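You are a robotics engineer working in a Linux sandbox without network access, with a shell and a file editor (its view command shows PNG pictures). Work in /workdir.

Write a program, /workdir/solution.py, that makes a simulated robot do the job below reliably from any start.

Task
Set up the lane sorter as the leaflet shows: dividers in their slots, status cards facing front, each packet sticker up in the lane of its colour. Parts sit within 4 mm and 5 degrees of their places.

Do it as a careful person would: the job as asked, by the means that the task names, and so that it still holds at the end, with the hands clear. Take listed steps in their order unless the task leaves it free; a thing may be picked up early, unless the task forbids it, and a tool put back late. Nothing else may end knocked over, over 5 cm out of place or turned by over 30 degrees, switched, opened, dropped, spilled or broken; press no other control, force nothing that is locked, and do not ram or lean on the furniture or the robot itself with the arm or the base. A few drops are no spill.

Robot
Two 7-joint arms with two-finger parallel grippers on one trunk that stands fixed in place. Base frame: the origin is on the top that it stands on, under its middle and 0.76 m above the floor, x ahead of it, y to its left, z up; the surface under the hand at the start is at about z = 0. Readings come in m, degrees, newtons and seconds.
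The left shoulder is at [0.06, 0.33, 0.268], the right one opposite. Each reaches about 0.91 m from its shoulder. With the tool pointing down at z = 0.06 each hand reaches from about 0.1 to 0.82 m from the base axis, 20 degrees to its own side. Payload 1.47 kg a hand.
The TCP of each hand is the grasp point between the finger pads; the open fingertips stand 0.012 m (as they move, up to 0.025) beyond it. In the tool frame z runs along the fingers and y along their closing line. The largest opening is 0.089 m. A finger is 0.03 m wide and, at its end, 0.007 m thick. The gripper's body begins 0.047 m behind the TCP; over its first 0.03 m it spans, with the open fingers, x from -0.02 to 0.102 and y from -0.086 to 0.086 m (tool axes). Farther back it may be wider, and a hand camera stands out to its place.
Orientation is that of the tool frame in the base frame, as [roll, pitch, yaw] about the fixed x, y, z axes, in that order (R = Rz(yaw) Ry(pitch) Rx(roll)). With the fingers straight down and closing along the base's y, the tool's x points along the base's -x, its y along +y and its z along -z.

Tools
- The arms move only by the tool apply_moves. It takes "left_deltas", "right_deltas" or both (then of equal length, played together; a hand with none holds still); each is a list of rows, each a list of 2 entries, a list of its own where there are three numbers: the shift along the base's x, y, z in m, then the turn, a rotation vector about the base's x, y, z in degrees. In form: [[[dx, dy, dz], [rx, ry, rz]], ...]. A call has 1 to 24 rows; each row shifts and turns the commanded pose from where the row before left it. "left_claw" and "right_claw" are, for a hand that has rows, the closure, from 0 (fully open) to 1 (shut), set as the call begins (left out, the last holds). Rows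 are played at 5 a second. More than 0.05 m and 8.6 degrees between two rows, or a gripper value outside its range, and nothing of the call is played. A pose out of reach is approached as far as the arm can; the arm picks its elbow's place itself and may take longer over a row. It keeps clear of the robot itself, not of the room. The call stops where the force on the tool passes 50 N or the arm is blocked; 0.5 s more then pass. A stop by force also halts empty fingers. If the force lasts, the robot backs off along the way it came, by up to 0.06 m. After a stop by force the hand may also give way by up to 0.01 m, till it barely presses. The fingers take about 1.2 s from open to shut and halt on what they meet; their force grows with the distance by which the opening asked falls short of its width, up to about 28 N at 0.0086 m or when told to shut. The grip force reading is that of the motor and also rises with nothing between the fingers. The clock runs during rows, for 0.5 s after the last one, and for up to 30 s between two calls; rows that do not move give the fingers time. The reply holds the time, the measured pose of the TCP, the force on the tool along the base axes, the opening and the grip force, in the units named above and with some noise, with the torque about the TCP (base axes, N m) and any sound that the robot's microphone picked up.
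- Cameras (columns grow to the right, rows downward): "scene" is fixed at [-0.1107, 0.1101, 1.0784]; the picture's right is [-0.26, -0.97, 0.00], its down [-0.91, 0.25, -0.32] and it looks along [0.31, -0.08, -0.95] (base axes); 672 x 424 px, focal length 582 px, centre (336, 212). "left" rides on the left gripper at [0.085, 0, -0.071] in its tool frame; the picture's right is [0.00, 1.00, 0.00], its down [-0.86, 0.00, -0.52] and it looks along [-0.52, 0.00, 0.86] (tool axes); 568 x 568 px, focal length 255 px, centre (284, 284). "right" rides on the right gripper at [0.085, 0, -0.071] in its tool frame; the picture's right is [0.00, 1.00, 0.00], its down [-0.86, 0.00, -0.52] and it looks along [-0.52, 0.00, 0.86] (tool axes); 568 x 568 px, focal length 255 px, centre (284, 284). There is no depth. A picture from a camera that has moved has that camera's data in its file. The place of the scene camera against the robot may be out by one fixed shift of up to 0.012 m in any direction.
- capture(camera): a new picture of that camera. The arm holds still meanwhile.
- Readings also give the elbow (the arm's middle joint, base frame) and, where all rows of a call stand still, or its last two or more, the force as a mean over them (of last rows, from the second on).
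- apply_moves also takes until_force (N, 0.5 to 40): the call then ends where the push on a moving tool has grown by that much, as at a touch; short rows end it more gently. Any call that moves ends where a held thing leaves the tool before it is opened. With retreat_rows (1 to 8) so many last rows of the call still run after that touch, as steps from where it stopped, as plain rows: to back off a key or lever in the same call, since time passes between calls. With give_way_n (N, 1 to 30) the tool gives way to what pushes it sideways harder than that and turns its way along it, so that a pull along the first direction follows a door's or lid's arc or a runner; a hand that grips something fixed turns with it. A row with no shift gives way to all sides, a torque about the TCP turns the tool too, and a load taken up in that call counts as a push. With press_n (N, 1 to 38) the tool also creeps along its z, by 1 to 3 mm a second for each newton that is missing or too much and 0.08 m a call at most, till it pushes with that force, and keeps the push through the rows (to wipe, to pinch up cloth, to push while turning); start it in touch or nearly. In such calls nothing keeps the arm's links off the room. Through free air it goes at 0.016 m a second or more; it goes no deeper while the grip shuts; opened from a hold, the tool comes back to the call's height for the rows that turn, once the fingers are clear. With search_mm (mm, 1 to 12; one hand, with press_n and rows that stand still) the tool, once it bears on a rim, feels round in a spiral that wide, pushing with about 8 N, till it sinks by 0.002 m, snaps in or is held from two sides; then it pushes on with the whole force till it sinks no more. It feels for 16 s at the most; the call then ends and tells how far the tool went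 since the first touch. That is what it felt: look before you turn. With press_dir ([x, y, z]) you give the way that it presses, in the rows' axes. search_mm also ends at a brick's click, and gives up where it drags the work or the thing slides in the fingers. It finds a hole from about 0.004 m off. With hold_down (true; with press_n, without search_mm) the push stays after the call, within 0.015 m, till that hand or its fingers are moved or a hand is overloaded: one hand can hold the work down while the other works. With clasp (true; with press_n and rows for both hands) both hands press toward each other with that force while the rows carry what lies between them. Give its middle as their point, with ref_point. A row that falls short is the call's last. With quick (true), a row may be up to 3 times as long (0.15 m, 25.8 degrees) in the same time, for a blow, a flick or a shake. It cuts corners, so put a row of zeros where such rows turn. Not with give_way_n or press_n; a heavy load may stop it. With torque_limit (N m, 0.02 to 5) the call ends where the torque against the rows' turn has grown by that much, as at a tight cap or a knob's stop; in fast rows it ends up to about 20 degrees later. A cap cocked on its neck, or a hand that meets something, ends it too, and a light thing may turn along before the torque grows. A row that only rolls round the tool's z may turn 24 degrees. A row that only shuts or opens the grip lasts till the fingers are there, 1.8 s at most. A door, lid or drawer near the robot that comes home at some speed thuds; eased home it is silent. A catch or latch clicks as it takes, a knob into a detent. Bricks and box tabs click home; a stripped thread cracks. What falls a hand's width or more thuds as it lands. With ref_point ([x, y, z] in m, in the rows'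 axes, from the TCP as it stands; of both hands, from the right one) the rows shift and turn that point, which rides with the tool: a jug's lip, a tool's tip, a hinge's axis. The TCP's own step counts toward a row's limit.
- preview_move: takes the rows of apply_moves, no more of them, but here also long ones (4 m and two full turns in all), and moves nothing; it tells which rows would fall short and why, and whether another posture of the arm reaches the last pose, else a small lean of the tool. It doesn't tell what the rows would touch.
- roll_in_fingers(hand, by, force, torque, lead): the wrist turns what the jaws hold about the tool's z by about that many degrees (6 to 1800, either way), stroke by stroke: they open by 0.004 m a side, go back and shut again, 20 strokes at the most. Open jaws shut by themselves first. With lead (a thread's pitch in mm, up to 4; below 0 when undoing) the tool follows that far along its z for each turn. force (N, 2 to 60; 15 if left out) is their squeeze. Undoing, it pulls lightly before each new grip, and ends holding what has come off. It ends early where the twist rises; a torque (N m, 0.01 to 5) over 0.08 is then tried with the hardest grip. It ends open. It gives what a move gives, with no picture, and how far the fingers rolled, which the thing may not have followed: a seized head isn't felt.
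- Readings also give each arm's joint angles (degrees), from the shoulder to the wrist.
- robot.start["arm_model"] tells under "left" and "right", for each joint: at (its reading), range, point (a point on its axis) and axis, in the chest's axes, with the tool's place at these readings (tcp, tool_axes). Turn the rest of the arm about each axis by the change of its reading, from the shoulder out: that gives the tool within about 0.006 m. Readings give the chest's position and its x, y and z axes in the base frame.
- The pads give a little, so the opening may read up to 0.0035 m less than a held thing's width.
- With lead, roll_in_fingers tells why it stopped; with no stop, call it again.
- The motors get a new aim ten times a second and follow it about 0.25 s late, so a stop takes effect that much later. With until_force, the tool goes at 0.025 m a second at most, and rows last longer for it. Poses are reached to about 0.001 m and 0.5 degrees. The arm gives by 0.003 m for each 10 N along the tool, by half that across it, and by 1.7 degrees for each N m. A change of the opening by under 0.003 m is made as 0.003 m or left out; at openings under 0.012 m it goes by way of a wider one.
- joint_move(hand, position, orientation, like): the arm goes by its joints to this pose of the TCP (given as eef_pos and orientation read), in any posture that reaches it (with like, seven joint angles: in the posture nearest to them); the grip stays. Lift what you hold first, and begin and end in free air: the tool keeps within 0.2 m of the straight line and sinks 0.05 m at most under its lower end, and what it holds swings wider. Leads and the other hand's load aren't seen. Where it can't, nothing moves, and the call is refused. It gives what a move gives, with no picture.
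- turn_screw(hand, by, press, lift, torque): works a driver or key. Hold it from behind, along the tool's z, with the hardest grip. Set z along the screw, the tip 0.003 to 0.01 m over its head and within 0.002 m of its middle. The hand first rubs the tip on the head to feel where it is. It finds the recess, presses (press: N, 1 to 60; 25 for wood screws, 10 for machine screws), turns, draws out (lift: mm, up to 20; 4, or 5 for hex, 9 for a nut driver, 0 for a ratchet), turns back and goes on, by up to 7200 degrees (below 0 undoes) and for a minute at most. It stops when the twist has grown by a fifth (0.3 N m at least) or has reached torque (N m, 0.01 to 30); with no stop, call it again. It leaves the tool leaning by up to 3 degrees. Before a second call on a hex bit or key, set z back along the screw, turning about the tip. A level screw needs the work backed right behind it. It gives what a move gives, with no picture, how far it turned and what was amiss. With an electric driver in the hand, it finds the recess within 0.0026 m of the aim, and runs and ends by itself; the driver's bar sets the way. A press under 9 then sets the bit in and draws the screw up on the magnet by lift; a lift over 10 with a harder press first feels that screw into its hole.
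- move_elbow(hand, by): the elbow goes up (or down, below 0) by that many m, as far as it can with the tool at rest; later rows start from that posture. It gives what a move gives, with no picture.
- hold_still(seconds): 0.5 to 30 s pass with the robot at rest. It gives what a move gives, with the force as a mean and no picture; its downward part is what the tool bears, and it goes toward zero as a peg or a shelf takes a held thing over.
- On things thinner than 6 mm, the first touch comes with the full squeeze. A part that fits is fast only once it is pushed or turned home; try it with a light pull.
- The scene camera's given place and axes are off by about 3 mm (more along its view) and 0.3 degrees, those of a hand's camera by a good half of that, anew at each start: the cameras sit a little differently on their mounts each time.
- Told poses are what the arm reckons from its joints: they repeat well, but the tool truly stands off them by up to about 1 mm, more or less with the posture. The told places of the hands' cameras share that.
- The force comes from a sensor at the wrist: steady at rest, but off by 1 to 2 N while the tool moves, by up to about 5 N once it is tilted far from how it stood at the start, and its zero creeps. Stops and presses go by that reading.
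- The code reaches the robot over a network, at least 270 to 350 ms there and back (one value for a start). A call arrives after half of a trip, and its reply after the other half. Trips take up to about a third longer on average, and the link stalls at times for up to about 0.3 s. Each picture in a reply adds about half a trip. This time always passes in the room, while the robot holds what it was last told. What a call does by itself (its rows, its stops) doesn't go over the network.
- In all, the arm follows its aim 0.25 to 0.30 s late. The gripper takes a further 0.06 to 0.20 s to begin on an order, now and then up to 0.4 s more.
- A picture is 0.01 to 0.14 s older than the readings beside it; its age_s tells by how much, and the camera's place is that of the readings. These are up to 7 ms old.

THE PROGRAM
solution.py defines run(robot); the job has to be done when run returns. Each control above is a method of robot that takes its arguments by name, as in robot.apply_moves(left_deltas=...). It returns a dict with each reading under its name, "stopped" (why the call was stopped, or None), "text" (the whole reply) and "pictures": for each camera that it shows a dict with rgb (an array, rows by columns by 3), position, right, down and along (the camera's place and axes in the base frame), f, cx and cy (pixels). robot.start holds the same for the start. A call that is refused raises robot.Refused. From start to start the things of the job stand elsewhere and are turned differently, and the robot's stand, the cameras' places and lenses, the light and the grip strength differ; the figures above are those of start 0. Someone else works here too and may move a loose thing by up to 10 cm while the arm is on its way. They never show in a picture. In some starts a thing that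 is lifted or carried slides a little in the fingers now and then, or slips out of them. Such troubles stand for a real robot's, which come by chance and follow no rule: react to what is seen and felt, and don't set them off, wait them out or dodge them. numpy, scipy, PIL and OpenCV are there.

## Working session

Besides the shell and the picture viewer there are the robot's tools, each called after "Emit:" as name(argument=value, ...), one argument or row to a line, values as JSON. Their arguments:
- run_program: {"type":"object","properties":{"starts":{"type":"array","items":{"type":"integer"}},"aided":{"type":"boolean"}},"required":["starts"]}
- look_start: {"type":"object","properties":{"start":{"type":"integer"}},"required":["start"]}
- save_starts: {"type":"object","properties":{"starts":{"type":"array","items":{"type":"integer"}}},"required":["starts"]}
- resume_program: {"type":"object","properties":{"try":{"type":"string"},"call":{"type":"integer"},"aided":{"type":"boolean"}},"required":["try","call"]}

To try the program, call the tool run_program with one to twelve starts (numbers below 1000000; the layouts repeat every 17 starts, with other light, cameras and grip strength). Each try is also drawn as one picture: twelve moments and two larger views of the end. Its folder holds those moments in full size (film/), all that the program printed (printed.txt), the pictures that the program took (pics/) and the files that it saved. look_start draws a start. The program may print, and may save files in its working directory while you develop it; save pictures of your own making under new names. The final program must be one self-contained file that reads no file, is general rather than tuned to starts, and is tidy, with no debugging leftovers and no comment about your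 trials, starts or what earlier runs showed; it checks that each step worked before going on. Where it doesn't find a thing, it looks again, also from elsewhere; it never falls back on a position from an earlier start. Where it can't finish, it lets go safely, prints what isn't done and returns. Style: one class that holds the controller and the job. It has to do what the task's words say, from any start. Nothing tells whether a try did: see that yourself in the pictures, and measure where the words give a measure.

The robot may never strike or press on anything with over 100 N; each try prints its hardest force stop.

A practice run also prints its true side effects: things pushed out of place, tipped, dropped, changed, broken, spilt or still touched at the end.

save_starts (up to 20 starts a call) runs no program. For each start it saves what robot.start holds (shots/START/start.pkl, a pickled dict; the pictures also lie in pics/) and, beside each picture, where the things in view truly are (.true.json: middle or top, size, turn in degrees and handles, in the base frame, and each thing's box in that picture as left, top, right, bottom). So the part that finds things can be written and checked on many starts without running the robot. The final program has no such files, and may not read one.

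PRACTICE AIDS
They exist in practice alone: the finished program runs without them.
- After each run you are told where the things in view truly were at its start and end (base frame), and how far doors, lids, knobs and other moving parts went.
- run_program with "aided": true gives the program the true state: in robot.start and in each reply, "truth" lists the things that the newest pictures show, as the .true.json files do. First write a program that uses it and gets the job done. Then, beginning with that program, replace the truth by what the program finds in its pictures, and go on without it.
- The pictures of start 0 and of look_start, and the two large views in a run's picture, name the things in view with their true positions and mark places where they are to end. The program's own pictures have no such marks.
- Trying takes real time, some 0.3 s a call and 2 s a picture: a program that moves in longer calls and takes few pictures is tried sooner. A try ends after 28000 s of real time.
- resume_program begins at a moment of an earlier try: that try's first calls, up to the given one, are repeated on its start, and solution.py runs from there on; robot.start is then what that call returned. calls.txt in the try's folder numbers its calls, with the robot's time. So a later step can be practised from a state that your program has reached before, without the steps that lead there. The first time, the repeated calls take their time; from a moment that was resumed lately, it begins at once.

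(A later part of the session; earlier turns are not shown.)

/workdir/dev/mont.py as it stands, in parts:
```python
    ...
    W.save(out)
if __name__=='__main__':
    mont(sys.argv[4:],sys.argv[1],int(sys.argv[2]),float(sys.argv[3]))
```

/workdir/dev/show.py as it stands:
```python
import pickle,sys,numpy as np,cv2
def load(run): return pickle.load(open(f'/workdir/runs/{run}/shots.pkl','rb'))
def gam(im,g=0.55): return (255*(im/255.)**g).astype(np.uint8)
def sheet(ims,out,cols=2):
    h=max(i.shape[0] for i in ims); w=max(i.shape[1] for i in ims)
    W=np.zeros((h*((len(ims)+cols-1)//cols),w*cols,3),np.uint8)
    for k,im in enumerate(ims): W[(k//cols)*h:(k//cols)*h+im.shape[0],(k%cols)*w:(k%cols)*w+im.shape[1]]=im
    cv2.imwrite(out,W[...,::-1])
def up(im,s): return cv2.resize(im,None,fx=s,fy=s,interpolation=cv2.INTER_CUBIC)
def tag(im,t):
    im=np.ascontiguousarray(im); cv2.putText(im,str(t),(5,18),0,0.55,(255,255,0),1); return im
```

View /workdir/view/a.png

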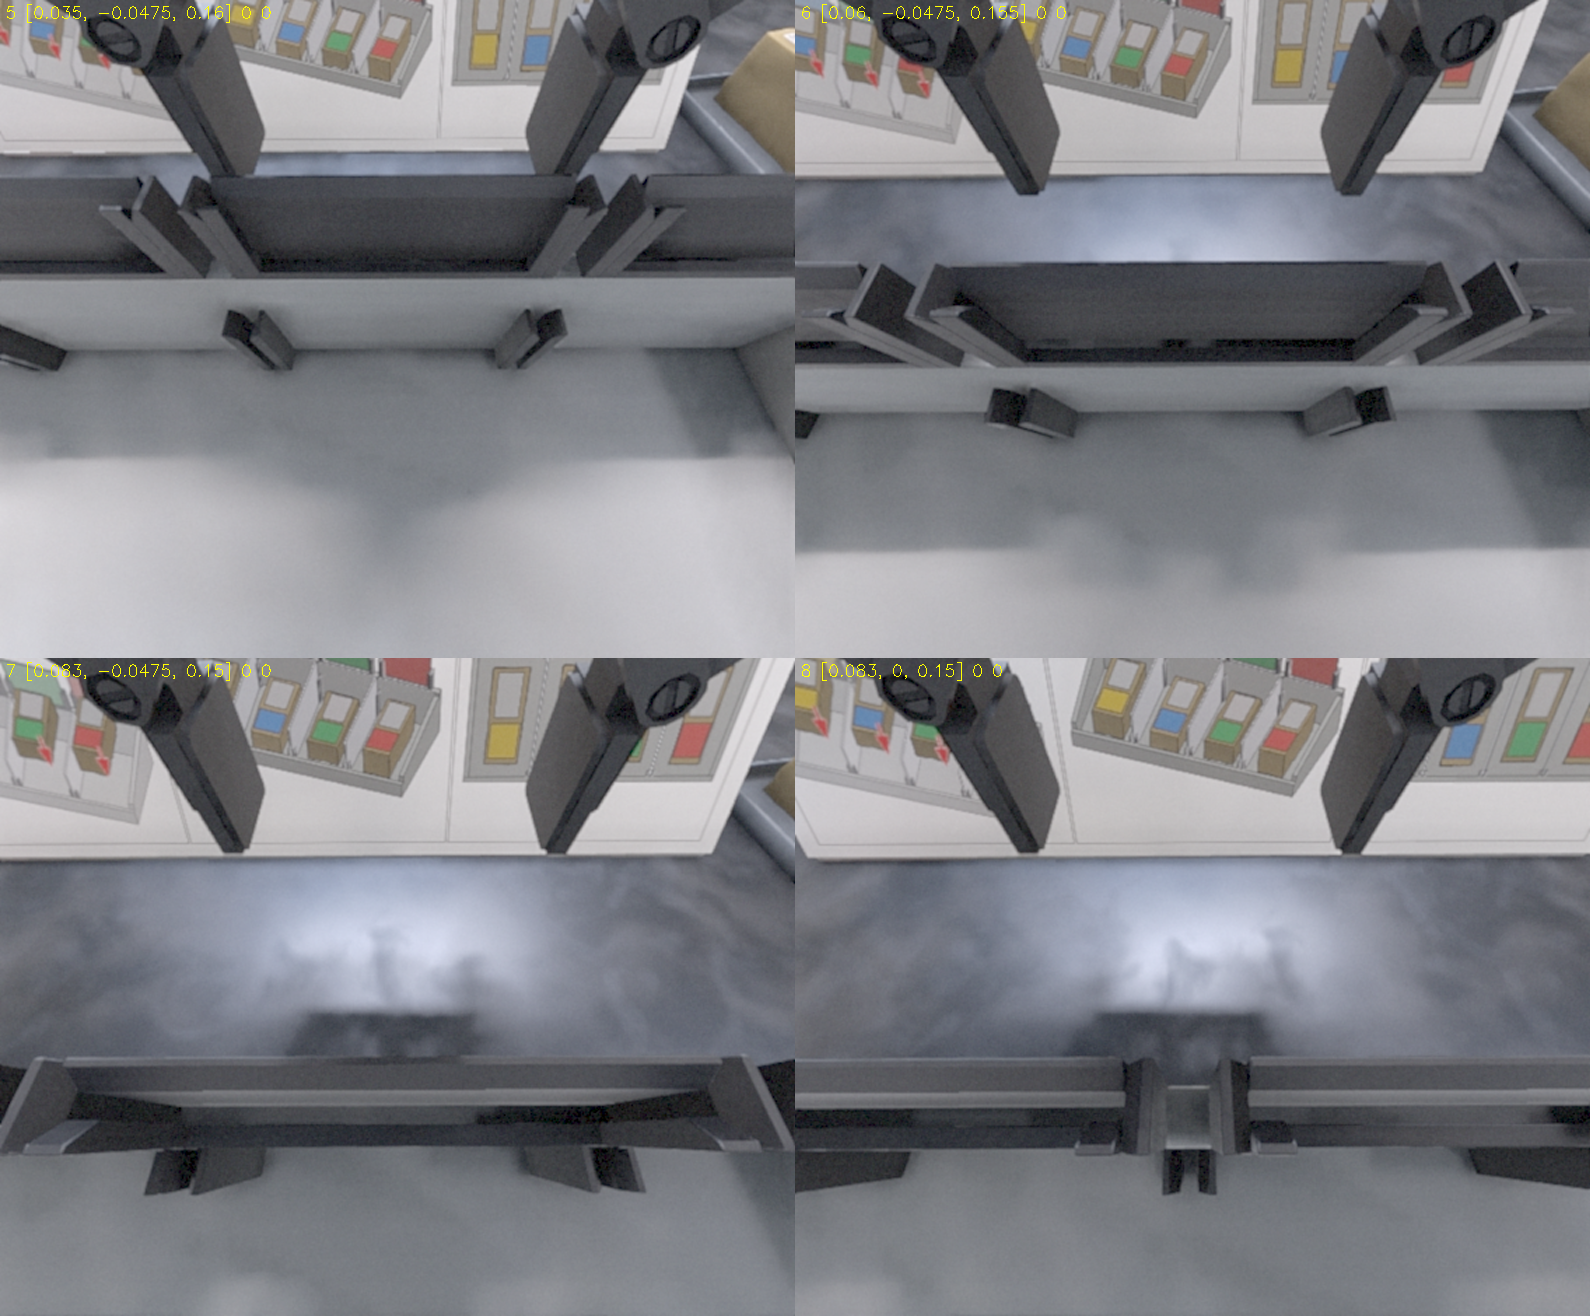

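View /workdir/view/b.png

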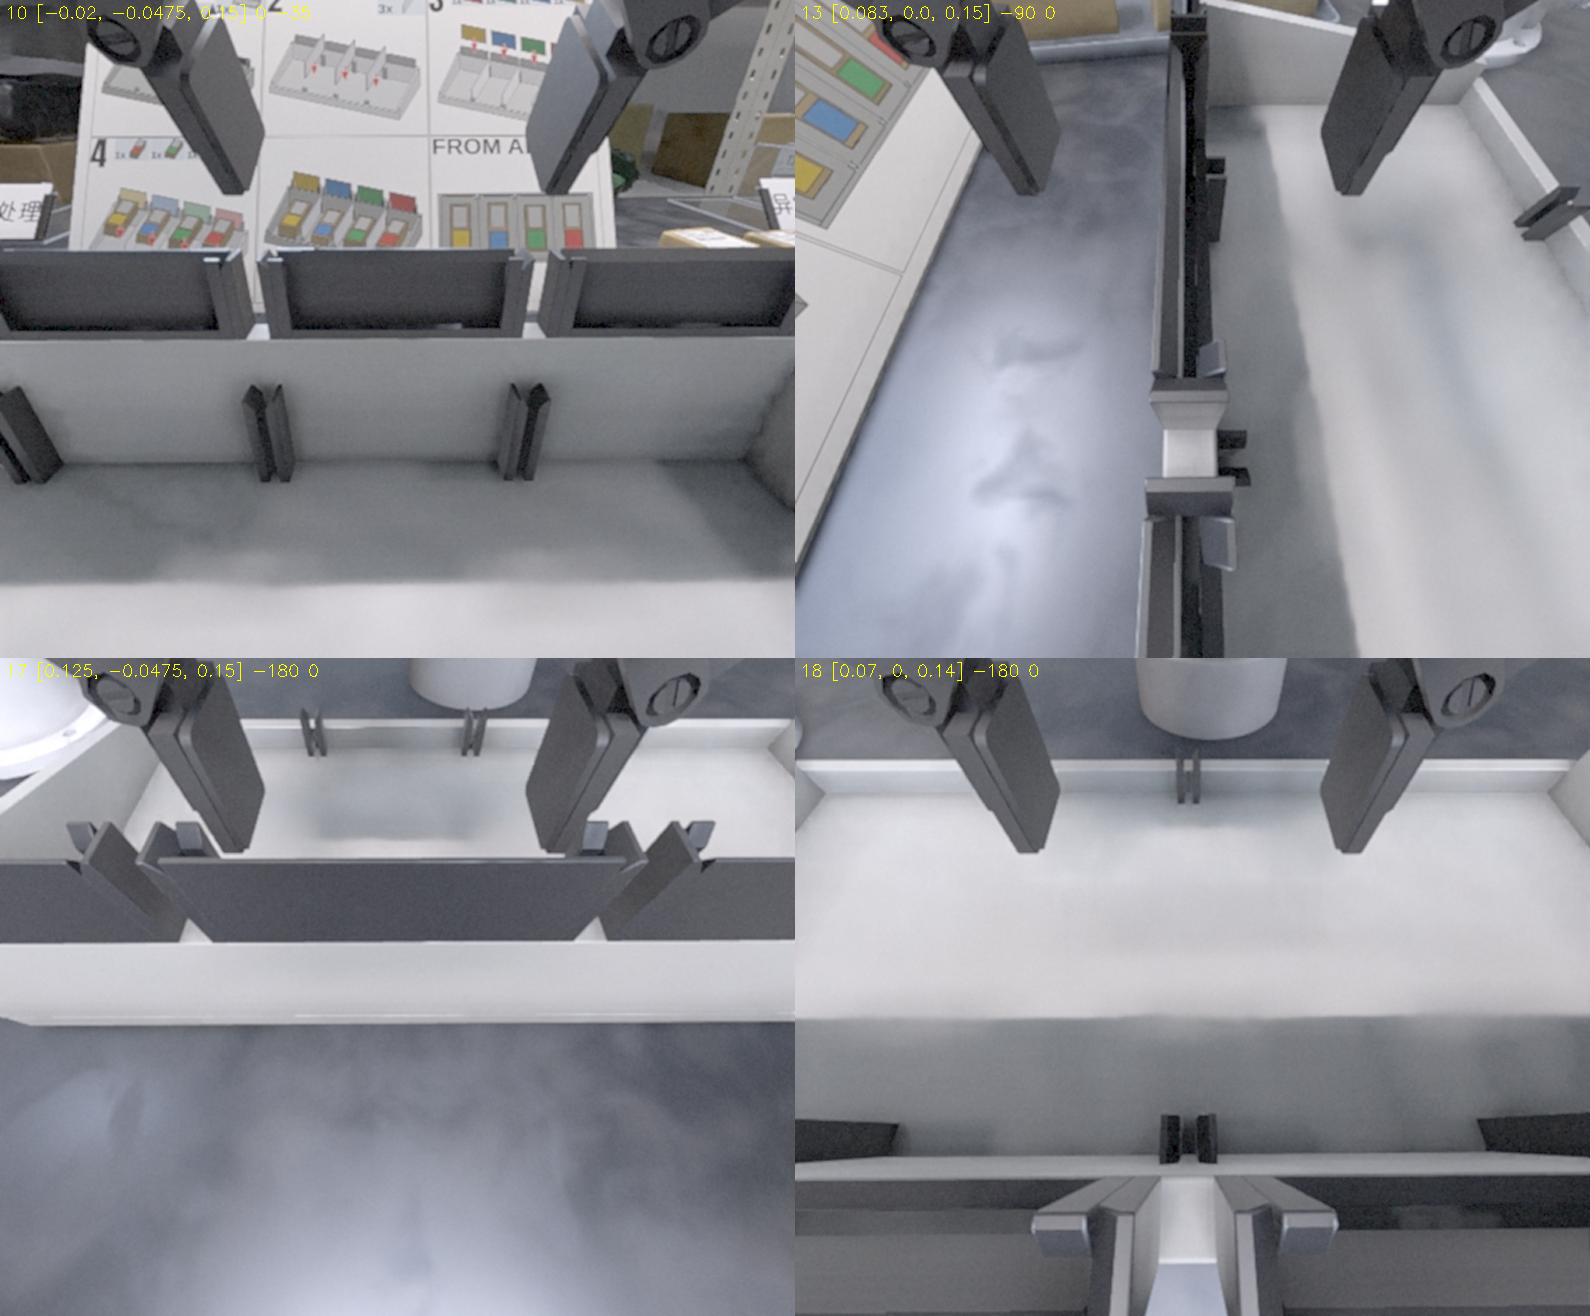

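```bash
cd /workdir; python3 - <<'E'
import sys; sys.path.insert(0,'/workdir/dev')
from show import *
S=load('004_start0')
sheet([tag(up(gam(S[i][2]['rgb'],0.7)[:470][::-1,::-1],1.0),f'{i} {S[i][0]}') for i in (0,2,3,15,19,16,21,22,23)],'/workdir/view/a.png',3)
E
```

```text
(no output)
```

View /workdir/view/a.png

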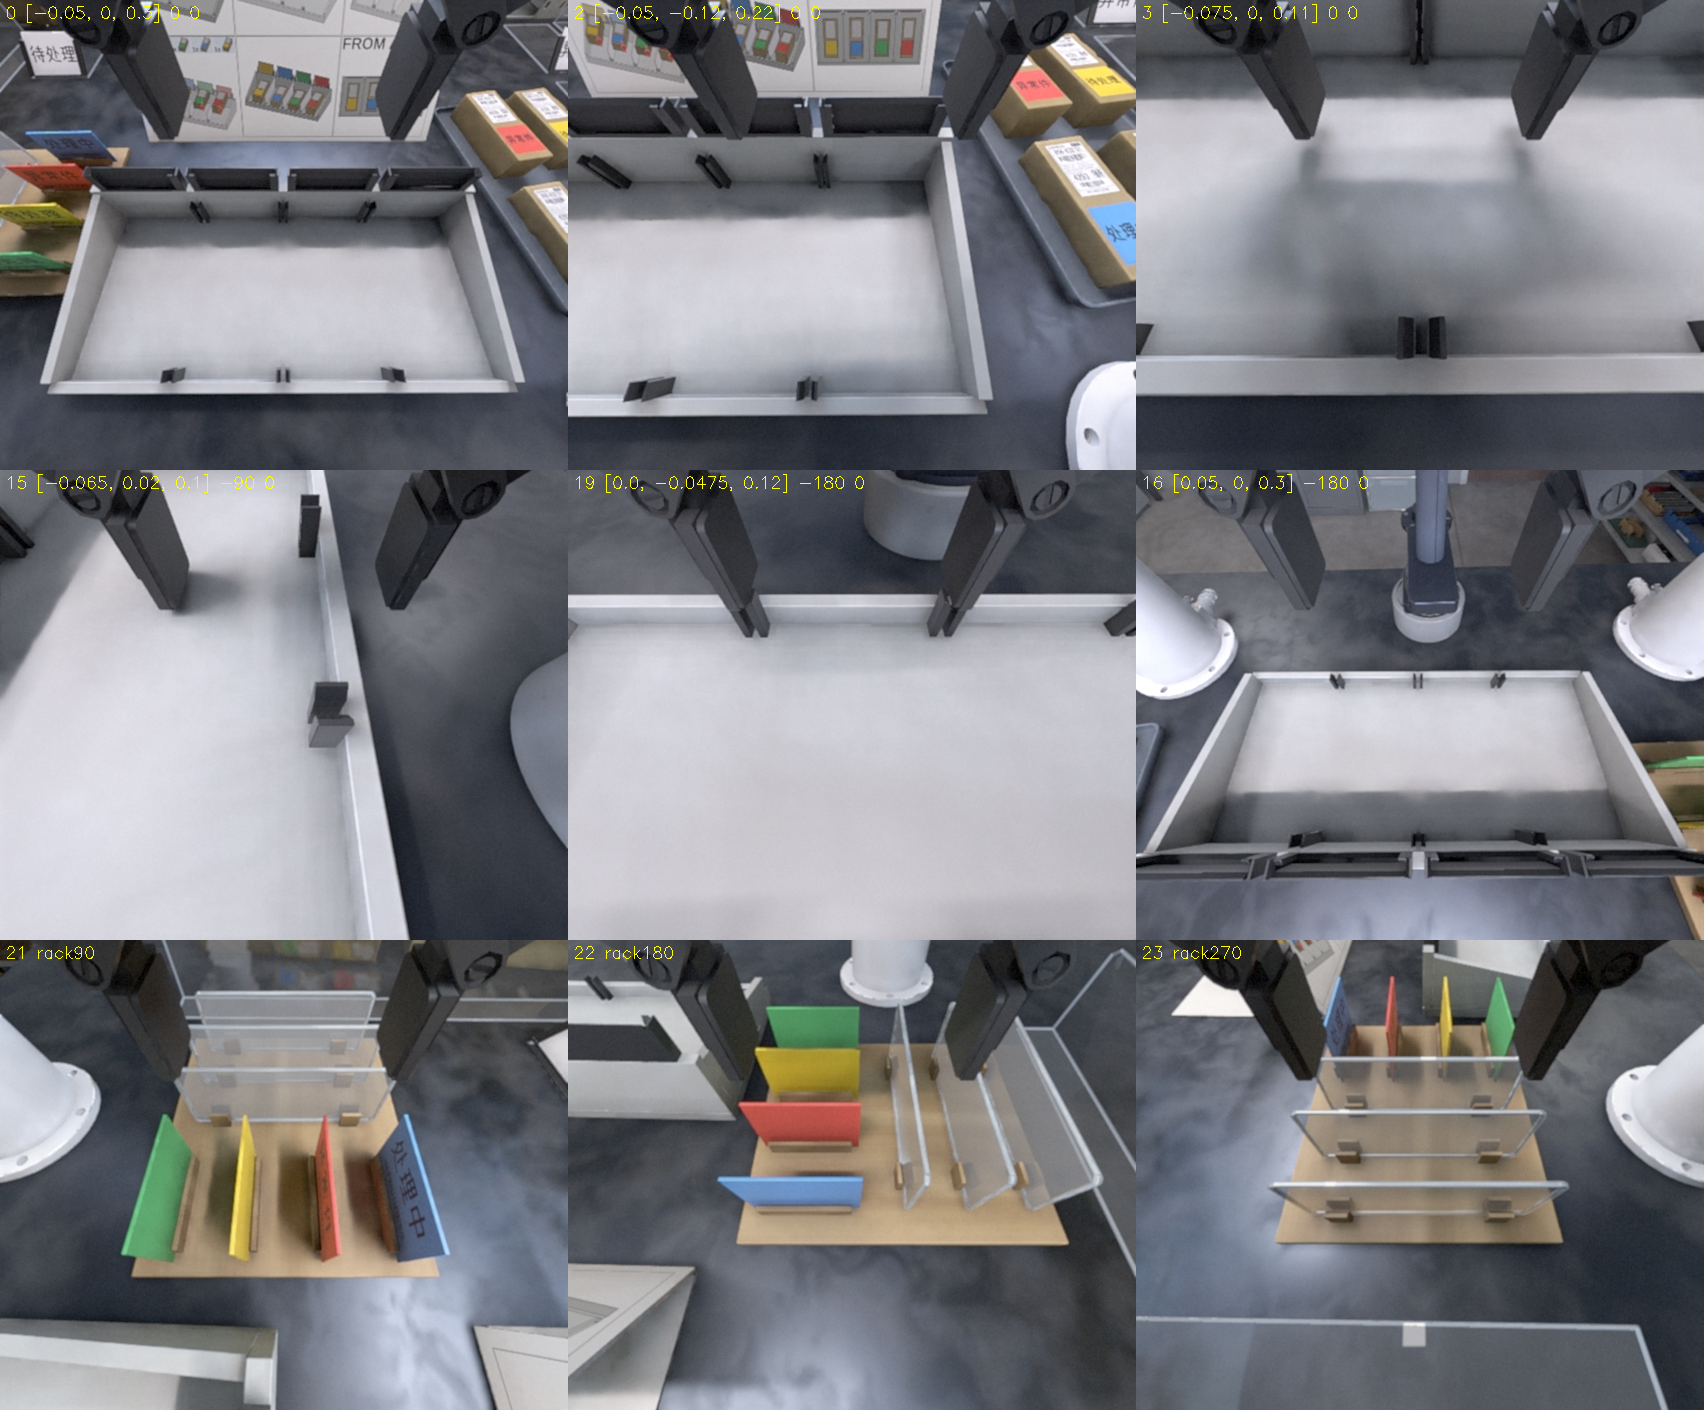

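```bash
cd /workdir; cat > dev/geo.py <<'E'
import numpy as np, cv2
from scipy.spatial.transform import Rotation as Rot
from scipy.spatial import ConvexHull
from scipy.optimize import least_squares
from scipy.ndimage import map_coordinates
def Rz(a): return Rot.from_euler('z',a,degrees=True).as_matrix()
class V:
    def __init__(s,pic,h=None,rd=None):
        s.rgb=pic['rgb']; s.C=np.array(pic['position'],float); R=np.array([pic['right'],pic['down'],pic['along']],float)
        u,_,vt=np.linalg.svd(R); s.R=u@vt; s.f=pic['f']; s.c=np.array([pic['cx'],pic['cy']])-0.5; s.h=h; s.rd=rd
        s.img=cv2.GaussianBlur(s.rgb.astype(np.float32),(0,0),0.6)
        s.C0=s.C.copy(); s.R0=s.R.copy(); s.f0=s.f
    def corr(s,m):
        s.C=s.C0+s.R0.T@(np.array(m[:3])*1e-3); s.R=Rot.from_rotvec(m[3:6],degrees=True).as_matrix()@s.R0
        s.f=s.f0+(m[6] if len(m)>6 else 0)
    def proj(s,P):
        q=(P-s.C)@s.R.T; return q[...,:2]/np.maximum(q[...,2:],1e-4)*s.f+s.c
    def ray(s,uv):
        uv=np.array(uv,float); d=np.concatenate([(uv-s.c)/s.f,np.ones(uv.shape[:-1]+(1,))],-1)@s.R; return d
    def onz(s,uv,z):
        d=s.ray(uv); return s.C+d*((z-s.C[2])/d[...,2:])
def planes(v):
    e=ConvexHull(v).equations; return np.unique(np.round(e,7),axis=0)
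def hidden(C,P,solids,eps=0.0004):
    D=P-C; L=np.linalg.norm(D,axis=1); out=np.zeros(len(P),bool)
    for E in solids:
        a=E[:,:3]@C+E[:,3]+1e-4; b=D@E[:,:3].T
        with np.errstate(divide='ignore',invalid='ignore'): t=-a/b
        t0=np.where(b<0,t,-np.inf).max(1); t1=np.where(b>0,t,np.inf).min(1)
        par=((b==0)&(a>0)).any(1)
        out|=(np.maximum(t0,0)<np.minimum(t1,1-eps/L))&~par
    return out
def box(x0,x1,y0,y1,z0,z1): return np.array([[x,y,z] for x in(x0,x1) for y in(y0,y1) for z in(z0,z1)])
def search(v,uv,n,r):
    ts=np.arange(-r-1,r+1.01,0.5); t=np.stack([-n[:,1],n[:,0]],1)
    prof=0
    for o in(-1.5,0,1.5):
        q=uv[:,None]+ts[None,:,None]*n[:,None]+o*t[:,None]
        prof=prof+cv2.remap(v.img,q[...,0].astype(np.float32),q[...,1].astype(np.float32),cv2.INTER_LINEAR)/3
    g=np.linalg.norm(prof[:,2:]-prof[:,:-2],axis=2)/np.sqrt(3); tg=ts[1:-1]
    pk=(g[:,1:-1]>=g[:,:-2])&(g[:,1:-1]>g[:,2:])
    sc=np.where(pk,np.sqrt(g[:,1:-1])*np.exp(-0.5*(tg[1:-1]/r)**2),0); k=sc.argmax(1)+1; i=np.arange(len(uv))
    a,b,c=g[i,k-1],g[i,k],g[i,k+1]; d=0.5*(a-c)/np.minimum(a-2*b+c,-1e-6)
    return tg[k]+0.5*d,np.where(sc.max(1)>0,b,0)
GRIP=np.zeros((568,568),np.uint8)
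cv2.fillPoly(GRIP,[np.array([[0,470],[55,425],[150,322],[185,322],[200,380],[170,470],[398,470],[368,380],[383,322],[418,322],[513,425],[568,470],[568,568],[0,568]])],1)
def free(uv,m=4):
    ok=(uv>m).all(1)&(uv<567-m).all(1); i=np.clip(uv,0,567).astype(int); return ok&(GRIP[i[:,1],i[:,0]]==0)
E
cat > dev/tri.py <<'E'
import sys; sys.path.insert(0,'/workdir/dev')
from show import *; from geo import *
S=load('004_start0'); Vs=[V(s[2],s[1],s[3]) for s in S]
c=np.array([0.199,-0.021,0]); Rb=Rz(-2)
def U(i,x,y,sc=1.0): return Vs[i].ray([567-x/sc,469-y/sc])@Rb, (Vs[i].C-c)@Rb
def tri(*obs):
    A=0;b=0
    for o in obs:
        d,C=U(*o); d=d/np.linalg.norm(d); M=np.eye(3)-np.outer(d,d); A=A+M; b=b+M@C
    return np.round(np.linalg.solve(A,b)*1000,1)
print('front wall inner top',tri((3,284,356),(16,282,678-470)), 'outer',tri((3,284,393),(16,282,671-470)))
print('backwall inner top',tri((5,396,278,1.4),(18,396,1175-658,1.4)))
print('back floor',tri((5,396,350,1.4),(18,396,1157-658,1.4),(10,396,461,1.4)))
print('holder back top',tri((5,396,176,1.4),(17,396,858-658,1.4),(7,396,1057-658,1.4)))
print('back rib top front right',tri((5,224,320,1.4),(6,986-795,420,1.4),(10,243,400,1.4)))
print('back rib bottom front right',tri((5,293,368,1.4),(6,1076-795,436,1.4),(10,294,481,1.4)))
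print('front rib top',tri((3,1446-1136,317),(15,315,682-470)))
print('lip top',tri((5,192,208,1.4),(6,931-795,312,1.4),(7,24,1152-658,1.4)))
print('side corner front right',tri((0,524,381),(2,991-568,399)),'back',tri((0,474,194),(2,952-568,141)))
E
python3 dev/tri.py
```

```text
front wall inner top [-79.5  -0.5  32. ] outer [-86.2  -0.5  36.8]
backwall inner top [ 76.3 -23.9  81.4]
back floor [ 77.4 -31.1  17.7]
holder back top [ 88.6 -47.1 106. ]
back rib top front right [72.7  6.5 56.6]
back rib bottom front right [71.  -5.4 15.5]
front rib top [-70.8  -4.8  44.8]
lip top [ 80.6  -5.6 103.8]
side corner front right [ -78.9 -194.7   40.3] back [  78.8 -195.4   70.5]
```

```bash
cd /workdir; cat > dev/ba_base.py <<'E'
import sys; sys.path.insert(0,'/workdir/dev')
from show import *; from geo import *
G=dict(xo=-88.,xi=-80,xb=80,xB=88,yo=198,yi=190,zf=15,zfw=33,zb=75,zs0=40,zs1=70,pitch=95,rd=8,ri=2,ro=4.5,rz0=44,rz1=55,ch=5,
       hx1=89.5,hx0=79,hz=105,hy=43,hyt=44.5,hyb=40,ly0=35,ly1=40,lx=79.5,lz=104,hxb=88)
names=list(G)
def model(g):
    g=type('o',(),g); E=[]; So=[]
    def e(a,b): E.append((a,b))
    So.append(box(g.xo,g.xB,-g.yo,g.yo,0,g.zf)); So.append(box(g.xo,g.xi,-g.yo,g.yo,0,g.zfw)); So.append(box(g.xb,g.xB,-g.yo,g.yo,0,g.zb))
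    e((g.xo,-g.yo,g.zfw),(g.xo,g.yo,g.zfw)); e((g.xi,-g.yi,g.zfw),(g.xi,g.yi,g.zfw)); e((g.xi,-g.yi,g.zf),(g.xi,g.yi,g.zf)); e((g.xb,-g.yi,g.zf),(g.xb,g.yi,g.zf))
    e((g.xo,-g.yo,0),(g.xo,g.yo,0)); e((g.xB,-g.yo,0),(g.xB,g.yo,0))
    for s in(-1,1):
        So.append(np.array([[x,s*y,z] for y in(g.yi,g.yo) for x,z in((g.xi,0),(g.xi,g.zs0),(g.xb,g.zs1),(g.xb,0))]))
        for y in(g.yi,g.yo): e((g.xi,s*y,g.zs0),(g.xb,s*y,g.zs1))
        e((g.xi,s*g.yi,g.zf),(g.xb,s*g.yi,g.zf)); e((g.xb,s*g.yi,g.zf),(g.xb,s*g.yi,g.zs1)); e((g.xo,s*g.yo,0),(g.xB,s*g.yo,0))
        e((g.xB,s*g.yo,0),(g.xB,s*g.yo,g.zb)); e((g.xb,s*g.yo,g.zb),(g.xB,s*g.yo,g.zb)); e((g.xo,s*g.yo,g.zfw),(g.xi,s*g.yo,g.zfw)); e((g.xo,s*g.yo,0),(g.xo,s*g.yo,g.zfw))
    for k in(-1,0,1):
        for xw,xe,zt in((g.xi,g.xi+g.rd,g.rz0),(g.xb,g.xb-g.rd,g.rz1)):
            for s in(-1,1):
                yi,yo=k*g.pitch+s*g.ri,k*g.pitch+s*g.ro
                So.append(np.array([[x,y,z] for x in(xw,xe) for y,z in((yi,g.zf),(yo,g.zf),(yo,zt),(yi,zt-g.ch))]))
                e((xe,yo,g.zf),(xe,yo,zt)); e((xw,yo,g.zf),(xw,yo,zt)); e((xe,yi,g.zf),(xe,yi,zt-g.ch)); e((xw,yo,zt),(xe,yo,zt)); e((xw,yo,g.zf),(xe,yo,g.zf)); e((xe,yi,zt-g.ch),(xe,yo,zt)); e((xe,yi,g.zf),(xe,yo,g.zf))
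    for k in(-1.5,-.5,.5,1.5):
        y=k*g.pitch
        So.append(np.array([[x,y+s*g.hy,z] for s in(-1,1) for x,z in((g.xb,g.zb),(g.xB,g.zb),(g.hx1,g.hz),(g.xB-2,g.hz))]))
        e((g.xb,y-g.hy,g.zb),(g.xb,y+g.hy,g.zb)); e((g.hxb,y-g.hy,g.zb),(g.hxb,y+g.hy,g.zb)); e((g.hx1,y-g.hyb,g.hz),(g.hx1,y+g.hyb,g.hz))
        for s in(-1,1):
            So.append(np.array([[x,y+s*yy,z] for x in(g.xb,g.xB) for yy,z in((g.hyb,g.zb),(g.hy,g.zb),(g.hyt,g.hz),(g.hyt-1,g.hz))]))
            e((g.xb,y+s*g.hy,g.zb),(g.xb,y+s*g.hy,g.hz-10)); e((g.xB,y+s*g.hy,g.zb),(g.xB,y+s*g.hy,g.hz-10)); e((g.xb,y+s*g.hy,g.zb),(g.xB,y+s*g.hy,g.zb)); e((g.xb,y+s*g.hyt,g.hz),(g.xB,y+s*g.hyt,g.hz))
    return np.array(E,float)*1e-3,[s*1e-3 for s in So]
def draw(v,E,So,T,sc=1.5):
    im=up(gam(v.rgb,0.6),sc)
    for a,b in E:
        P=a+(b-a)*np.linspace(0,1,max(4,int(np.linalg.norm(b-a)/0.0015)))[:,None]
        ok=~hidden((v.C-T[1])@T[0],P,So); uv=v.proj(P@T[0].T+T[1]); ok&=free(uv)
        for p in uv[ok]: im[int((p[1]+.5)*sc),int((p[0]+.5)*sc)]=(255,0,0)
    return im[:int(470*sc)][::-1,::-1]
if __name__=='__main__':
    S=load('004_start0'); Vs=[V(s[2],s[1],s[3]) for s in S[:21]]
    x=np.concatenate([[199,-21,-2],np.zeros(7),[G[n] for n in names],np.zeros(3*len(Vs))]); x0=x.copy(); ng=len(names)
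    def T(x): return Rz(x[2]),np.array([x[0],x[1],0])*1e-3
    def setv(x):
        for i,v in enumerate(Vs): v.corr(x[3:10]); v.C=v.C+x[10+ng+3*i:13+ng+3*i]*1e-3
    for it,r in enumerate([8,8,6,5,4,3,3,2,2,2]):
        E,So=model(dict(zip(names,x[10:10+ng]))); So=[planes(s) for s in So]; R,t=T(x); setv(x); obs=[]
        for v in Vs:
            ie=[];ff=[]
            for j,(a,b) in enumerate(E):
                n=int(np.clip(np.linalg.norm(b-a)/0.004,2,40)); ie+=[j]*n; ff+=list((np.arange(n)+0.8)/(n+0.6))
            ie=np.array(ie); ff=np.array(ff)[:,None]; P=E[ie,0]*(1-ff)+E[ie,1]*ff; D=E[ie,1]-E[ie,0]; D/=np.linalg.norm(D,axis=1)[:,None]
            W=P@R.T+t; uv=v.proj(W); d=v.proj(W+D@R.T*1e-3)-uv; L=np.linalg.norm(d,axis=1)
            ok=free(uv,r+4)&~hidden((v.C-t)@R,P,So)&(L>0.25)&((W-v.C)@v.R[2]>0.02)
            n=np.stack([-d[:,1],d[:,0]],1)[ok]/L[ok,None]; off,g=search(v,uv[ok],n,r); k=g>3
            obs.append((ie[ok][k],ff[ok][k],n[k],((uv[ok]+n*off[:,None])*n).sum(1)[k],np.minimum(g[k]/12,1)))
        def res(x):
            E,_=model(dict(zip(names,x[10:10+ng]))); R,t=T(x); setv(x); out=[]
            for v,(ie,ff,n,d,w) in zip(Vs,obs):
                out.append(((v.proj((E[ie,0]*(1-ff)+E[ie,1]*ff)@R.T+t)*n).sum(1)-d)*w)
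            return np.concatenate(out)
        for k in range(3):
            r0=res(x); J=np.stack([(res(x+1e-3*np.eye(len(x))[i])-r0)/1e-3 for i in range(len(x))],1)
            w=1/(1+(r0/(0.2*r))**2); pr=np.concatenate([[.1,.1,.1],[.5]*3,[5]*3,[1],[.05]*ng,[30]*3*len(Vs)])**2; pr[10+names.index('xb')]=1e6;
            x=x-np.linalg.solve(J.T@(J*w[:,None])+np.diag(pr),J.T@(w*r0)+pr*(x-x0))
        print(r,len(r0),np.median(np.abs(r0)).round(3),x[:10].round(2))
    print({n:float(round(v,2)) for n,v in zip(names,x[10:])}); print(x[10+ng:].reshape(-1,3).round(1).T)
    pickle.dump(x,open('/workdir/dev/ba.pkl','wb'))
    E,So=model(dict(zip(names,x[10:10+ng]))); So=[planes(s) for s in So]; setv(x)
    pickle.dump([(v.C,v.R,v.f) for v in Vs],open('/workdir/dev/ba_views.pkl','wb'))
    sheet([tag(draw(Vs[i],E,So,T(x)),i) for i in(2,6,15,20)],'/workdir/view/a.png')
E
time python3 dev/ba_base.py
```

```text
8 7729 1.085 [ 1.9818e+02 -2.1130e+01 -1.8900e+00 -7.1000e-01 -1.2000e-01 -1.5600e+00
  6.0000e-02  2.1000e-01  2.0000e-02  1.4000e-01]
8 7798 0.551 [ 1.9735e+02 -2.1280e+01 -1.8900e+00 -1.6600e+00 -9.2000e-01 -2.0700e+00
  8.0000e-02  1.6000e-01 -4.0000e-02  3.2000e-01]
6 7778 0.377 [ 1.9728e+02 -2.1320e+01 -1.8900e+00 -1.8500e+00 -1.0700e+00 -1.8900e+00
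  9.0000e-02  1.5000e-01 -5.0000e-02  1.4000e-01]
5 7757 0.33 [ 1.9724e+02 -2.1330e+01 -1.8800e+00 -1.8800e+00 -1.0900e+00 -1.9100e+00
  1.0000e-01  1.4000e-01 -5.0000e-02  1.9000e-01]
4 7715 0.288 [ 1.9722e+02 -2.1350e+01 -1.8800e+00 -1.9000e+00 -1.0900e+00 -1.9600e+00
  1.0000e-01  1.4000e-01 -5.0000e-02  2.6000e-01]
3 7640 0.272 [ 1.972e+02 -2.135e+01 -1.880e+00 -1.920e+00 -1.090e+00 -2.010e+00
  1.000e-01  1.400e-01 -5.000e-02  3.200e-01]
3 7636 0.27 [ 1.9719e+02 -2.1350e+01 -1.8800e+00 -1.9200e+00 -1.0900e+00 -2.0100e+00
  1.0000e-01  1.4000e-01 -5.0000e-02  3.1000e-01]
2 7494 0.256 [ 1.9717e+02 -2.1350e+01 -1.8900e+00 -1.9300e+00 -1.0900e+00 -2.0700e+00
  1.0000e-01  1.4000e-01 -5.0000e-02  3.7000e-01]
2 7484 0.253 [ 1.9717e+02 -2.1360e+01 -1.8900e+00 -1.9300e+00 -1.0900e+00 -2.0800e+00
  1.1000e-01  1.4000e-01 -5.0000e-02  3.9000e-01]
2 7489 0.254 [ 1.9717e+02 -2.1360e+01 -1.8900e+00 -1.9300e+00 -1.0900e+00 -2.0900e+00
  1.1000e-01  1.4000e-01 -5.0000e-02  3.9000e-01]
{'xo': -87.96, 'xi': -79.87, 'xb': 80.0, 'xB': 89.37, 'yo': 197.89, 'yi': 189.85, 'zf': 14.58, 'zfw': 27.94, 'zb': 75.73, 'zs0': 40.14, 'zs1': 69.71, 'pitch': 94.91, 'rd': 8.87, 'ri': 1.98, 'ro': 5.61, 'rz0': 39.84, 'rz1': 55.8, 'ch': 2.12, 'hx1': 89.03, 'hx0': 79.0, 'hz': 104.78, 'hy': 43.42, 'hyt': 43.64, 'hyb': 40.0, 'ly0': 35.0, 'ly1': 40.0, 'lx': 79.5, 'lz': 104.0, 'hxb': 90.17}
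[[ 0.  0.  0. -0. -0. -0.  0. -0. -0.  0. -0.  0. -0.  0.  0. -0.  0.  0.
  -0. -0.  0.]
 [ 0.  0. -0.  0. -0.  0. -0.  0.  0.  0.  0. -0. -0. -0. -0.  0.  0. -0.
   0.  0. -0.]
 [ 0.  0.  0.  0.  0. -0. -0. -0. -0.  0.  0.  0.  0. -0. -0.  0. -0. -0.
  -0.  0. -0.]]
real	0m7.939s
user	0m10.606s
sys	0m0.225s
```

View /workdir/view/a.png

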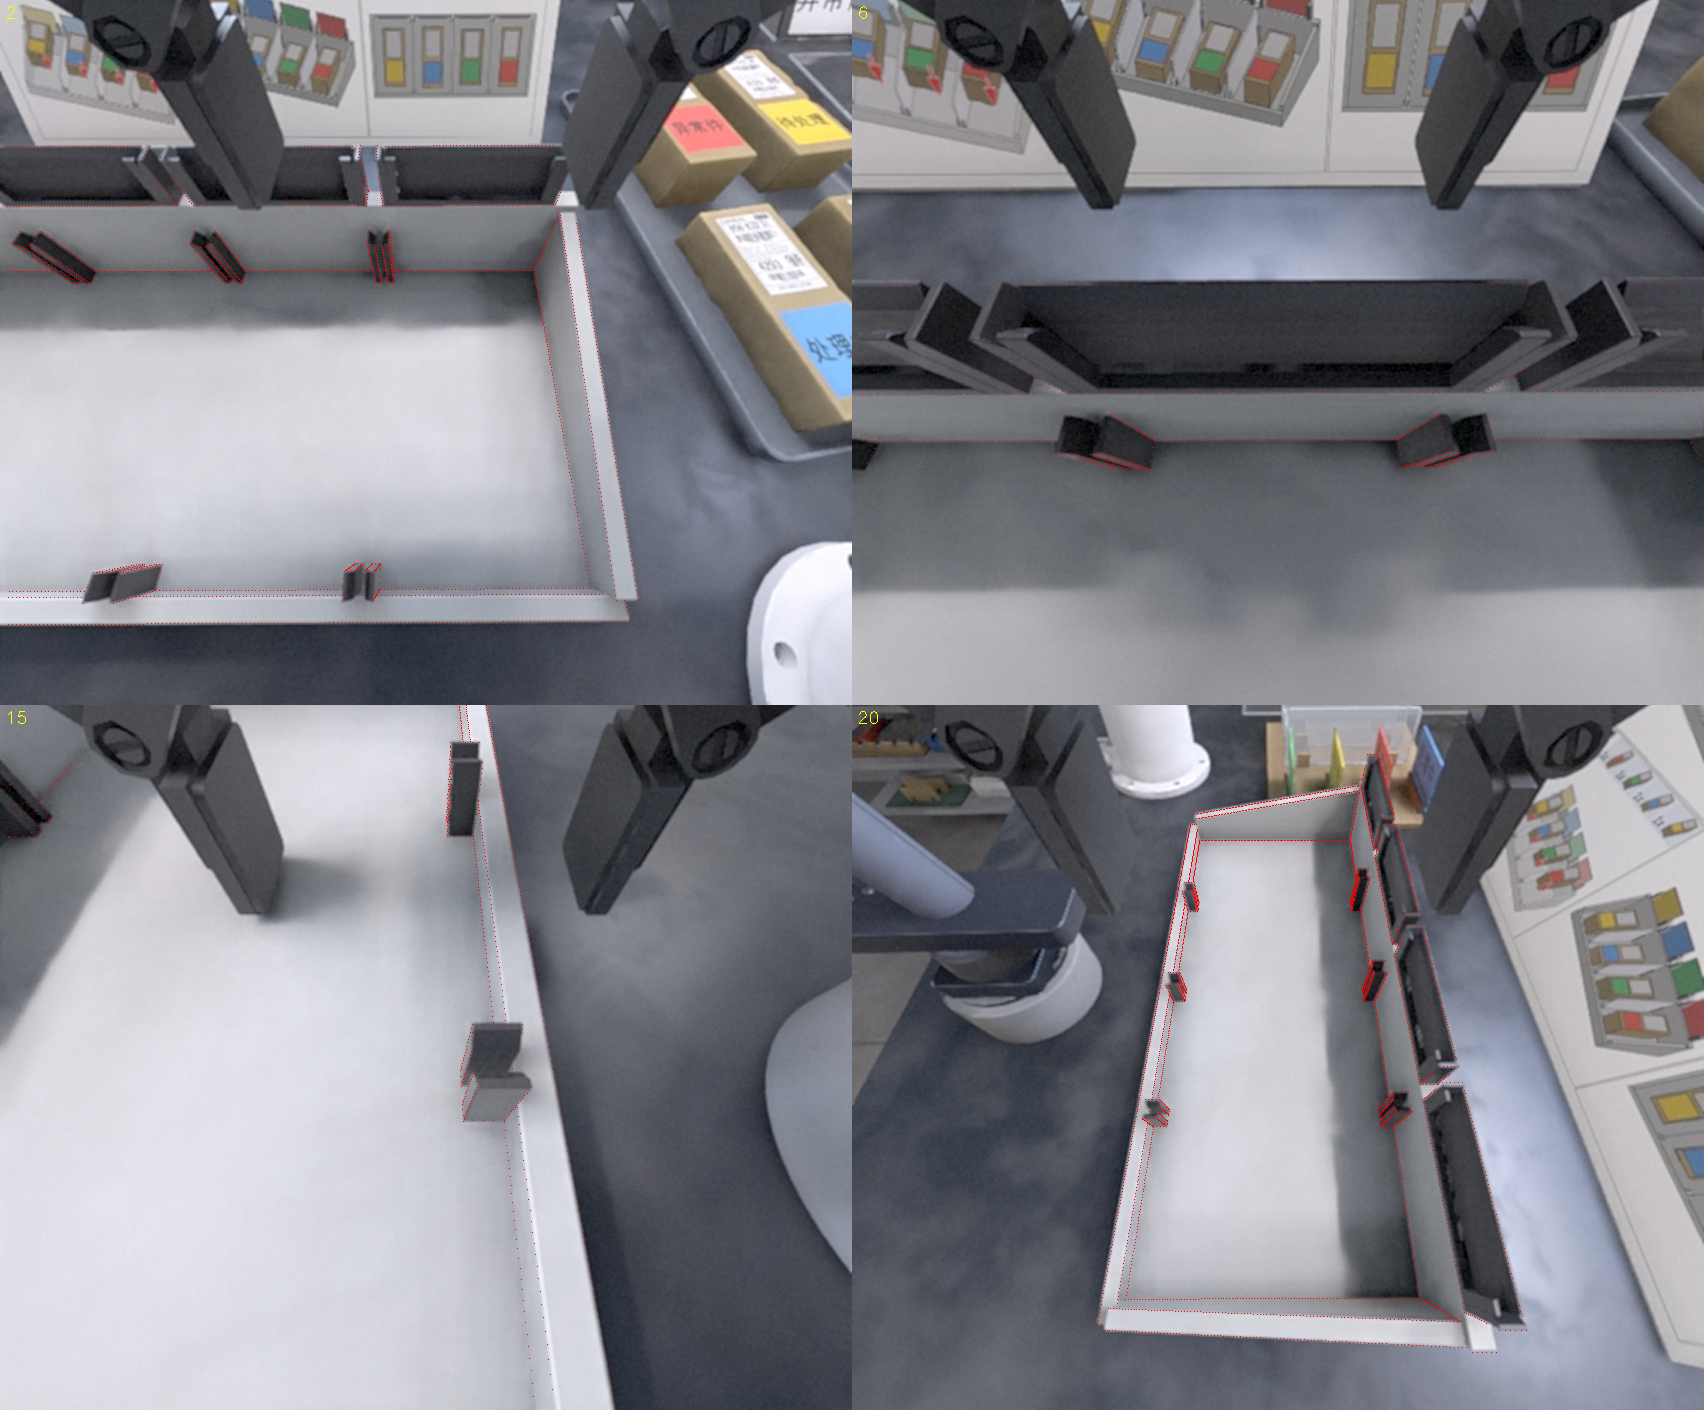

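```bash
cd /workdir; cat > dev/hold.py <<'E'
import sys; sys.path.insert(0,'/workdir/dev')
from show import *; from geo import *
S=load('004_start0'); Vs=[V(s[2],s[1],s[3]) for s in S[:21]]
x=pickle.load(open('/workdir/dev/ba.pkl','rb'))
for v,(C,R,f) in zip(Vs,pickle.load(open('/workdir/dev/ba_views.pkl','rb'))): v.C,v.R,v.f=C,R,f
Rb=Rz(x[2]); t=np.array([x[0],x[1],0])*1e-3
ims=[]
for i,z,yc in((7,105,-20),(8,105,0),(13,105,0),(18,105,0),(7,78,-20),(8,78,0),(13,78,0),(6,105,-15)):
    v=Vs[i]; s=14
    X,Y=np.meshgrid(np.arange(97,73,-1/s),np.arange(yc+16,yc-16,-1/s),indexing='ij')
    P=np.stack([X,Y,X*0+z],-1)*1e-3; uv=v.proj(P@Rb.T+t).astype(np.float32)
    im=gam(cv2.remap(v.rgb,uv[...,0],uv[...,1],cv2.INTER_CUBIC),0.45).copy()
    for k in range(74,97,2): cv2.line(im,(0,(97-k)*s),(10,(97-k)*s),(255,0,0)); cv2.putText(im,str(k),(12,(97-k)*s+4),0,0.35,(255,0,0))
    for k in range(yc-14,yc+16,2): cv2.line(im,((yc+16-k)*s,im.shape[0]-8),((yc+16-k)*s,im.shape[0]),(255,0,0)); cv2.putText(im,str(k),((yc+16-k)*s-8,im.shape[0]-12),0,0.33,(255,0,0))
    ims.append(tag(im,f'{i} z{z} cam {np.round((v.C-t)@Rb*1000,1)}'))
sheet(ims,'/workdir/view/a.png',4)
E
python3 dev/hold.py
```

```text
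(no output)
```

View /workdir/view/a.png

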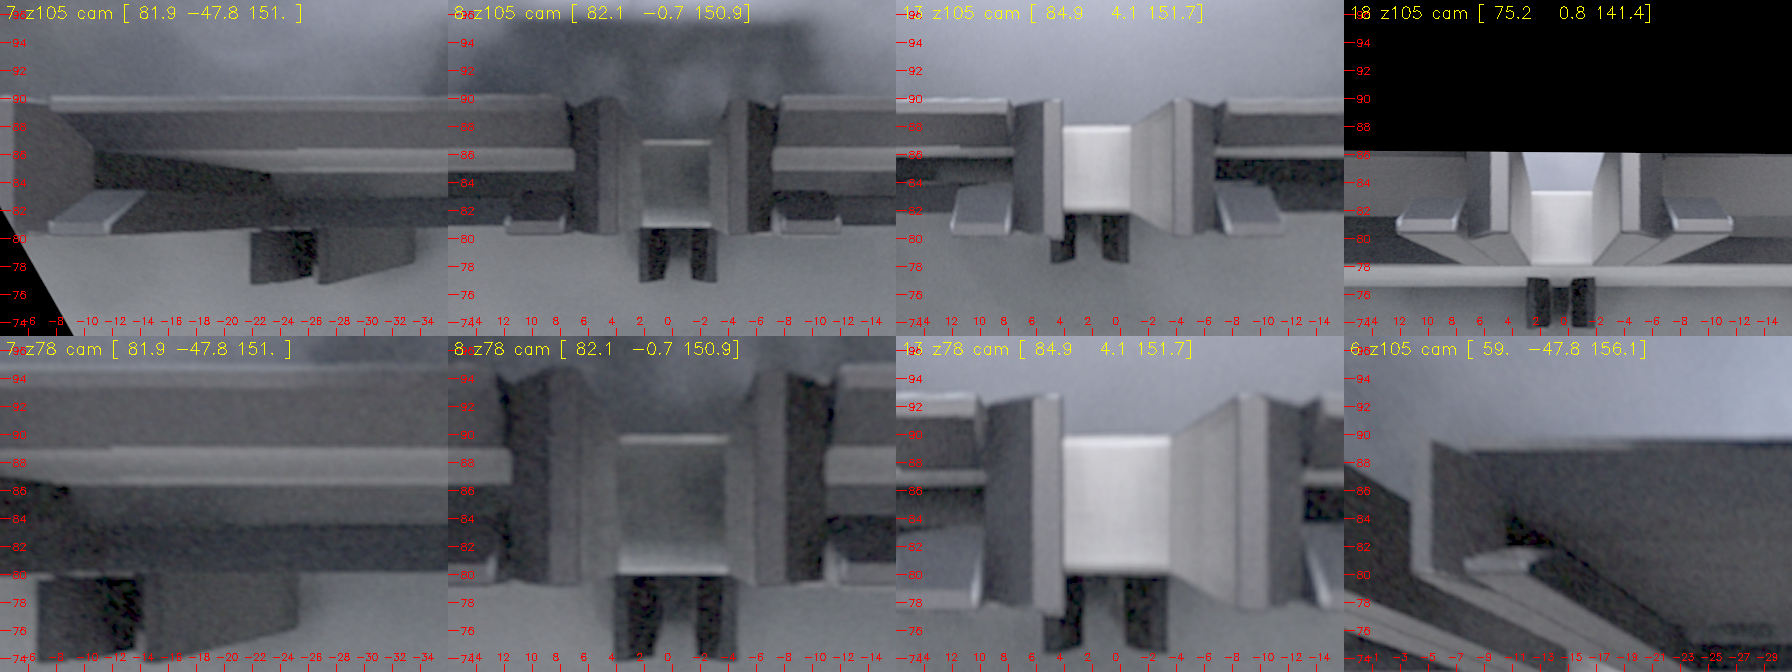

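```bash
cd /workdir; cat > dev/leaf.py <<'E'
import sys; sys.path.insert(0,'/workdir/dev')
from show import *; from geo import *
S=load('003_start0'); Vs=[V(s[2],s[1],s[3]) for s in S]
x=pickle.load(open('/workdir/dev/ba.pkl','rb'))
for v in Vs: v.corr(x[3:10])
# corners of the sheet in views 0 and 3 (upright 1.4x)
def tri(*obs):
    A=0;b=0
    for i,a,c in obs:
        d=Vs[i].ray([567.5-a/1.4,567.5-c/1.4]); C=Vs[i].C; d=d/np.linalg.norm(d); M=np.eye(3)-np.outer(d,d); A=A+M; b=b+M@C
    return np.linalg.solve(A,b)
TL=tri((0,90,230),(3,826-795,1089-795)); TR=tri((0,708,234),(3,1569-795,1094-795)); BL=tri((0,134,619),(3,855-795,1570-795),(2,76,1503-795)); BR=tri((0,654,633),(1,1486-795,742))
print(TL,TR,BL,BR,np.linalg.norm(TL-TR),np.linalg.norm(TL-BL))
ex=(BR-BL)/np.linalg.norm(BR-BL); ey=(TL+TR-BL-BR); ey-=ex*(ex@ey); ey/=np.linalg.norm(ey); print(ex,ey,np.degrees(np.arcsin(ey[2])))
s=10
X,Y=np.meshgrid(np.arange(270,420,1/s),np.arange(110,20,-1/s))
P=BL+X[...,None]*ex*1e-3+Y[...,None]*ey*1e-3; v=Vs[1]; uv=v.proj(P).astype(np.float32)
im=cv2.remap(v.rgb,uv[...,0],uv[...,1],cv2.INTER_CUBIC); sheet([gam(im,0.8)],'/workdir/view/a.png',1)
E
python3 dev/leaf.py
```

```text
[0.56284439 0.17015663 0.26564219] [ 0.55410581 -0.25248861  0.26412355] [0.41267925 0.17406841 0.00595649] [ 0.4012418  -0.24658773  0.00279717] 0.4227382961144747 0.3000025605523153
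[-0.02717876 -0.9996024  -0.00750747] [ 0.50259495 -0.02015653  0.86428701] 59.80139040482237
```

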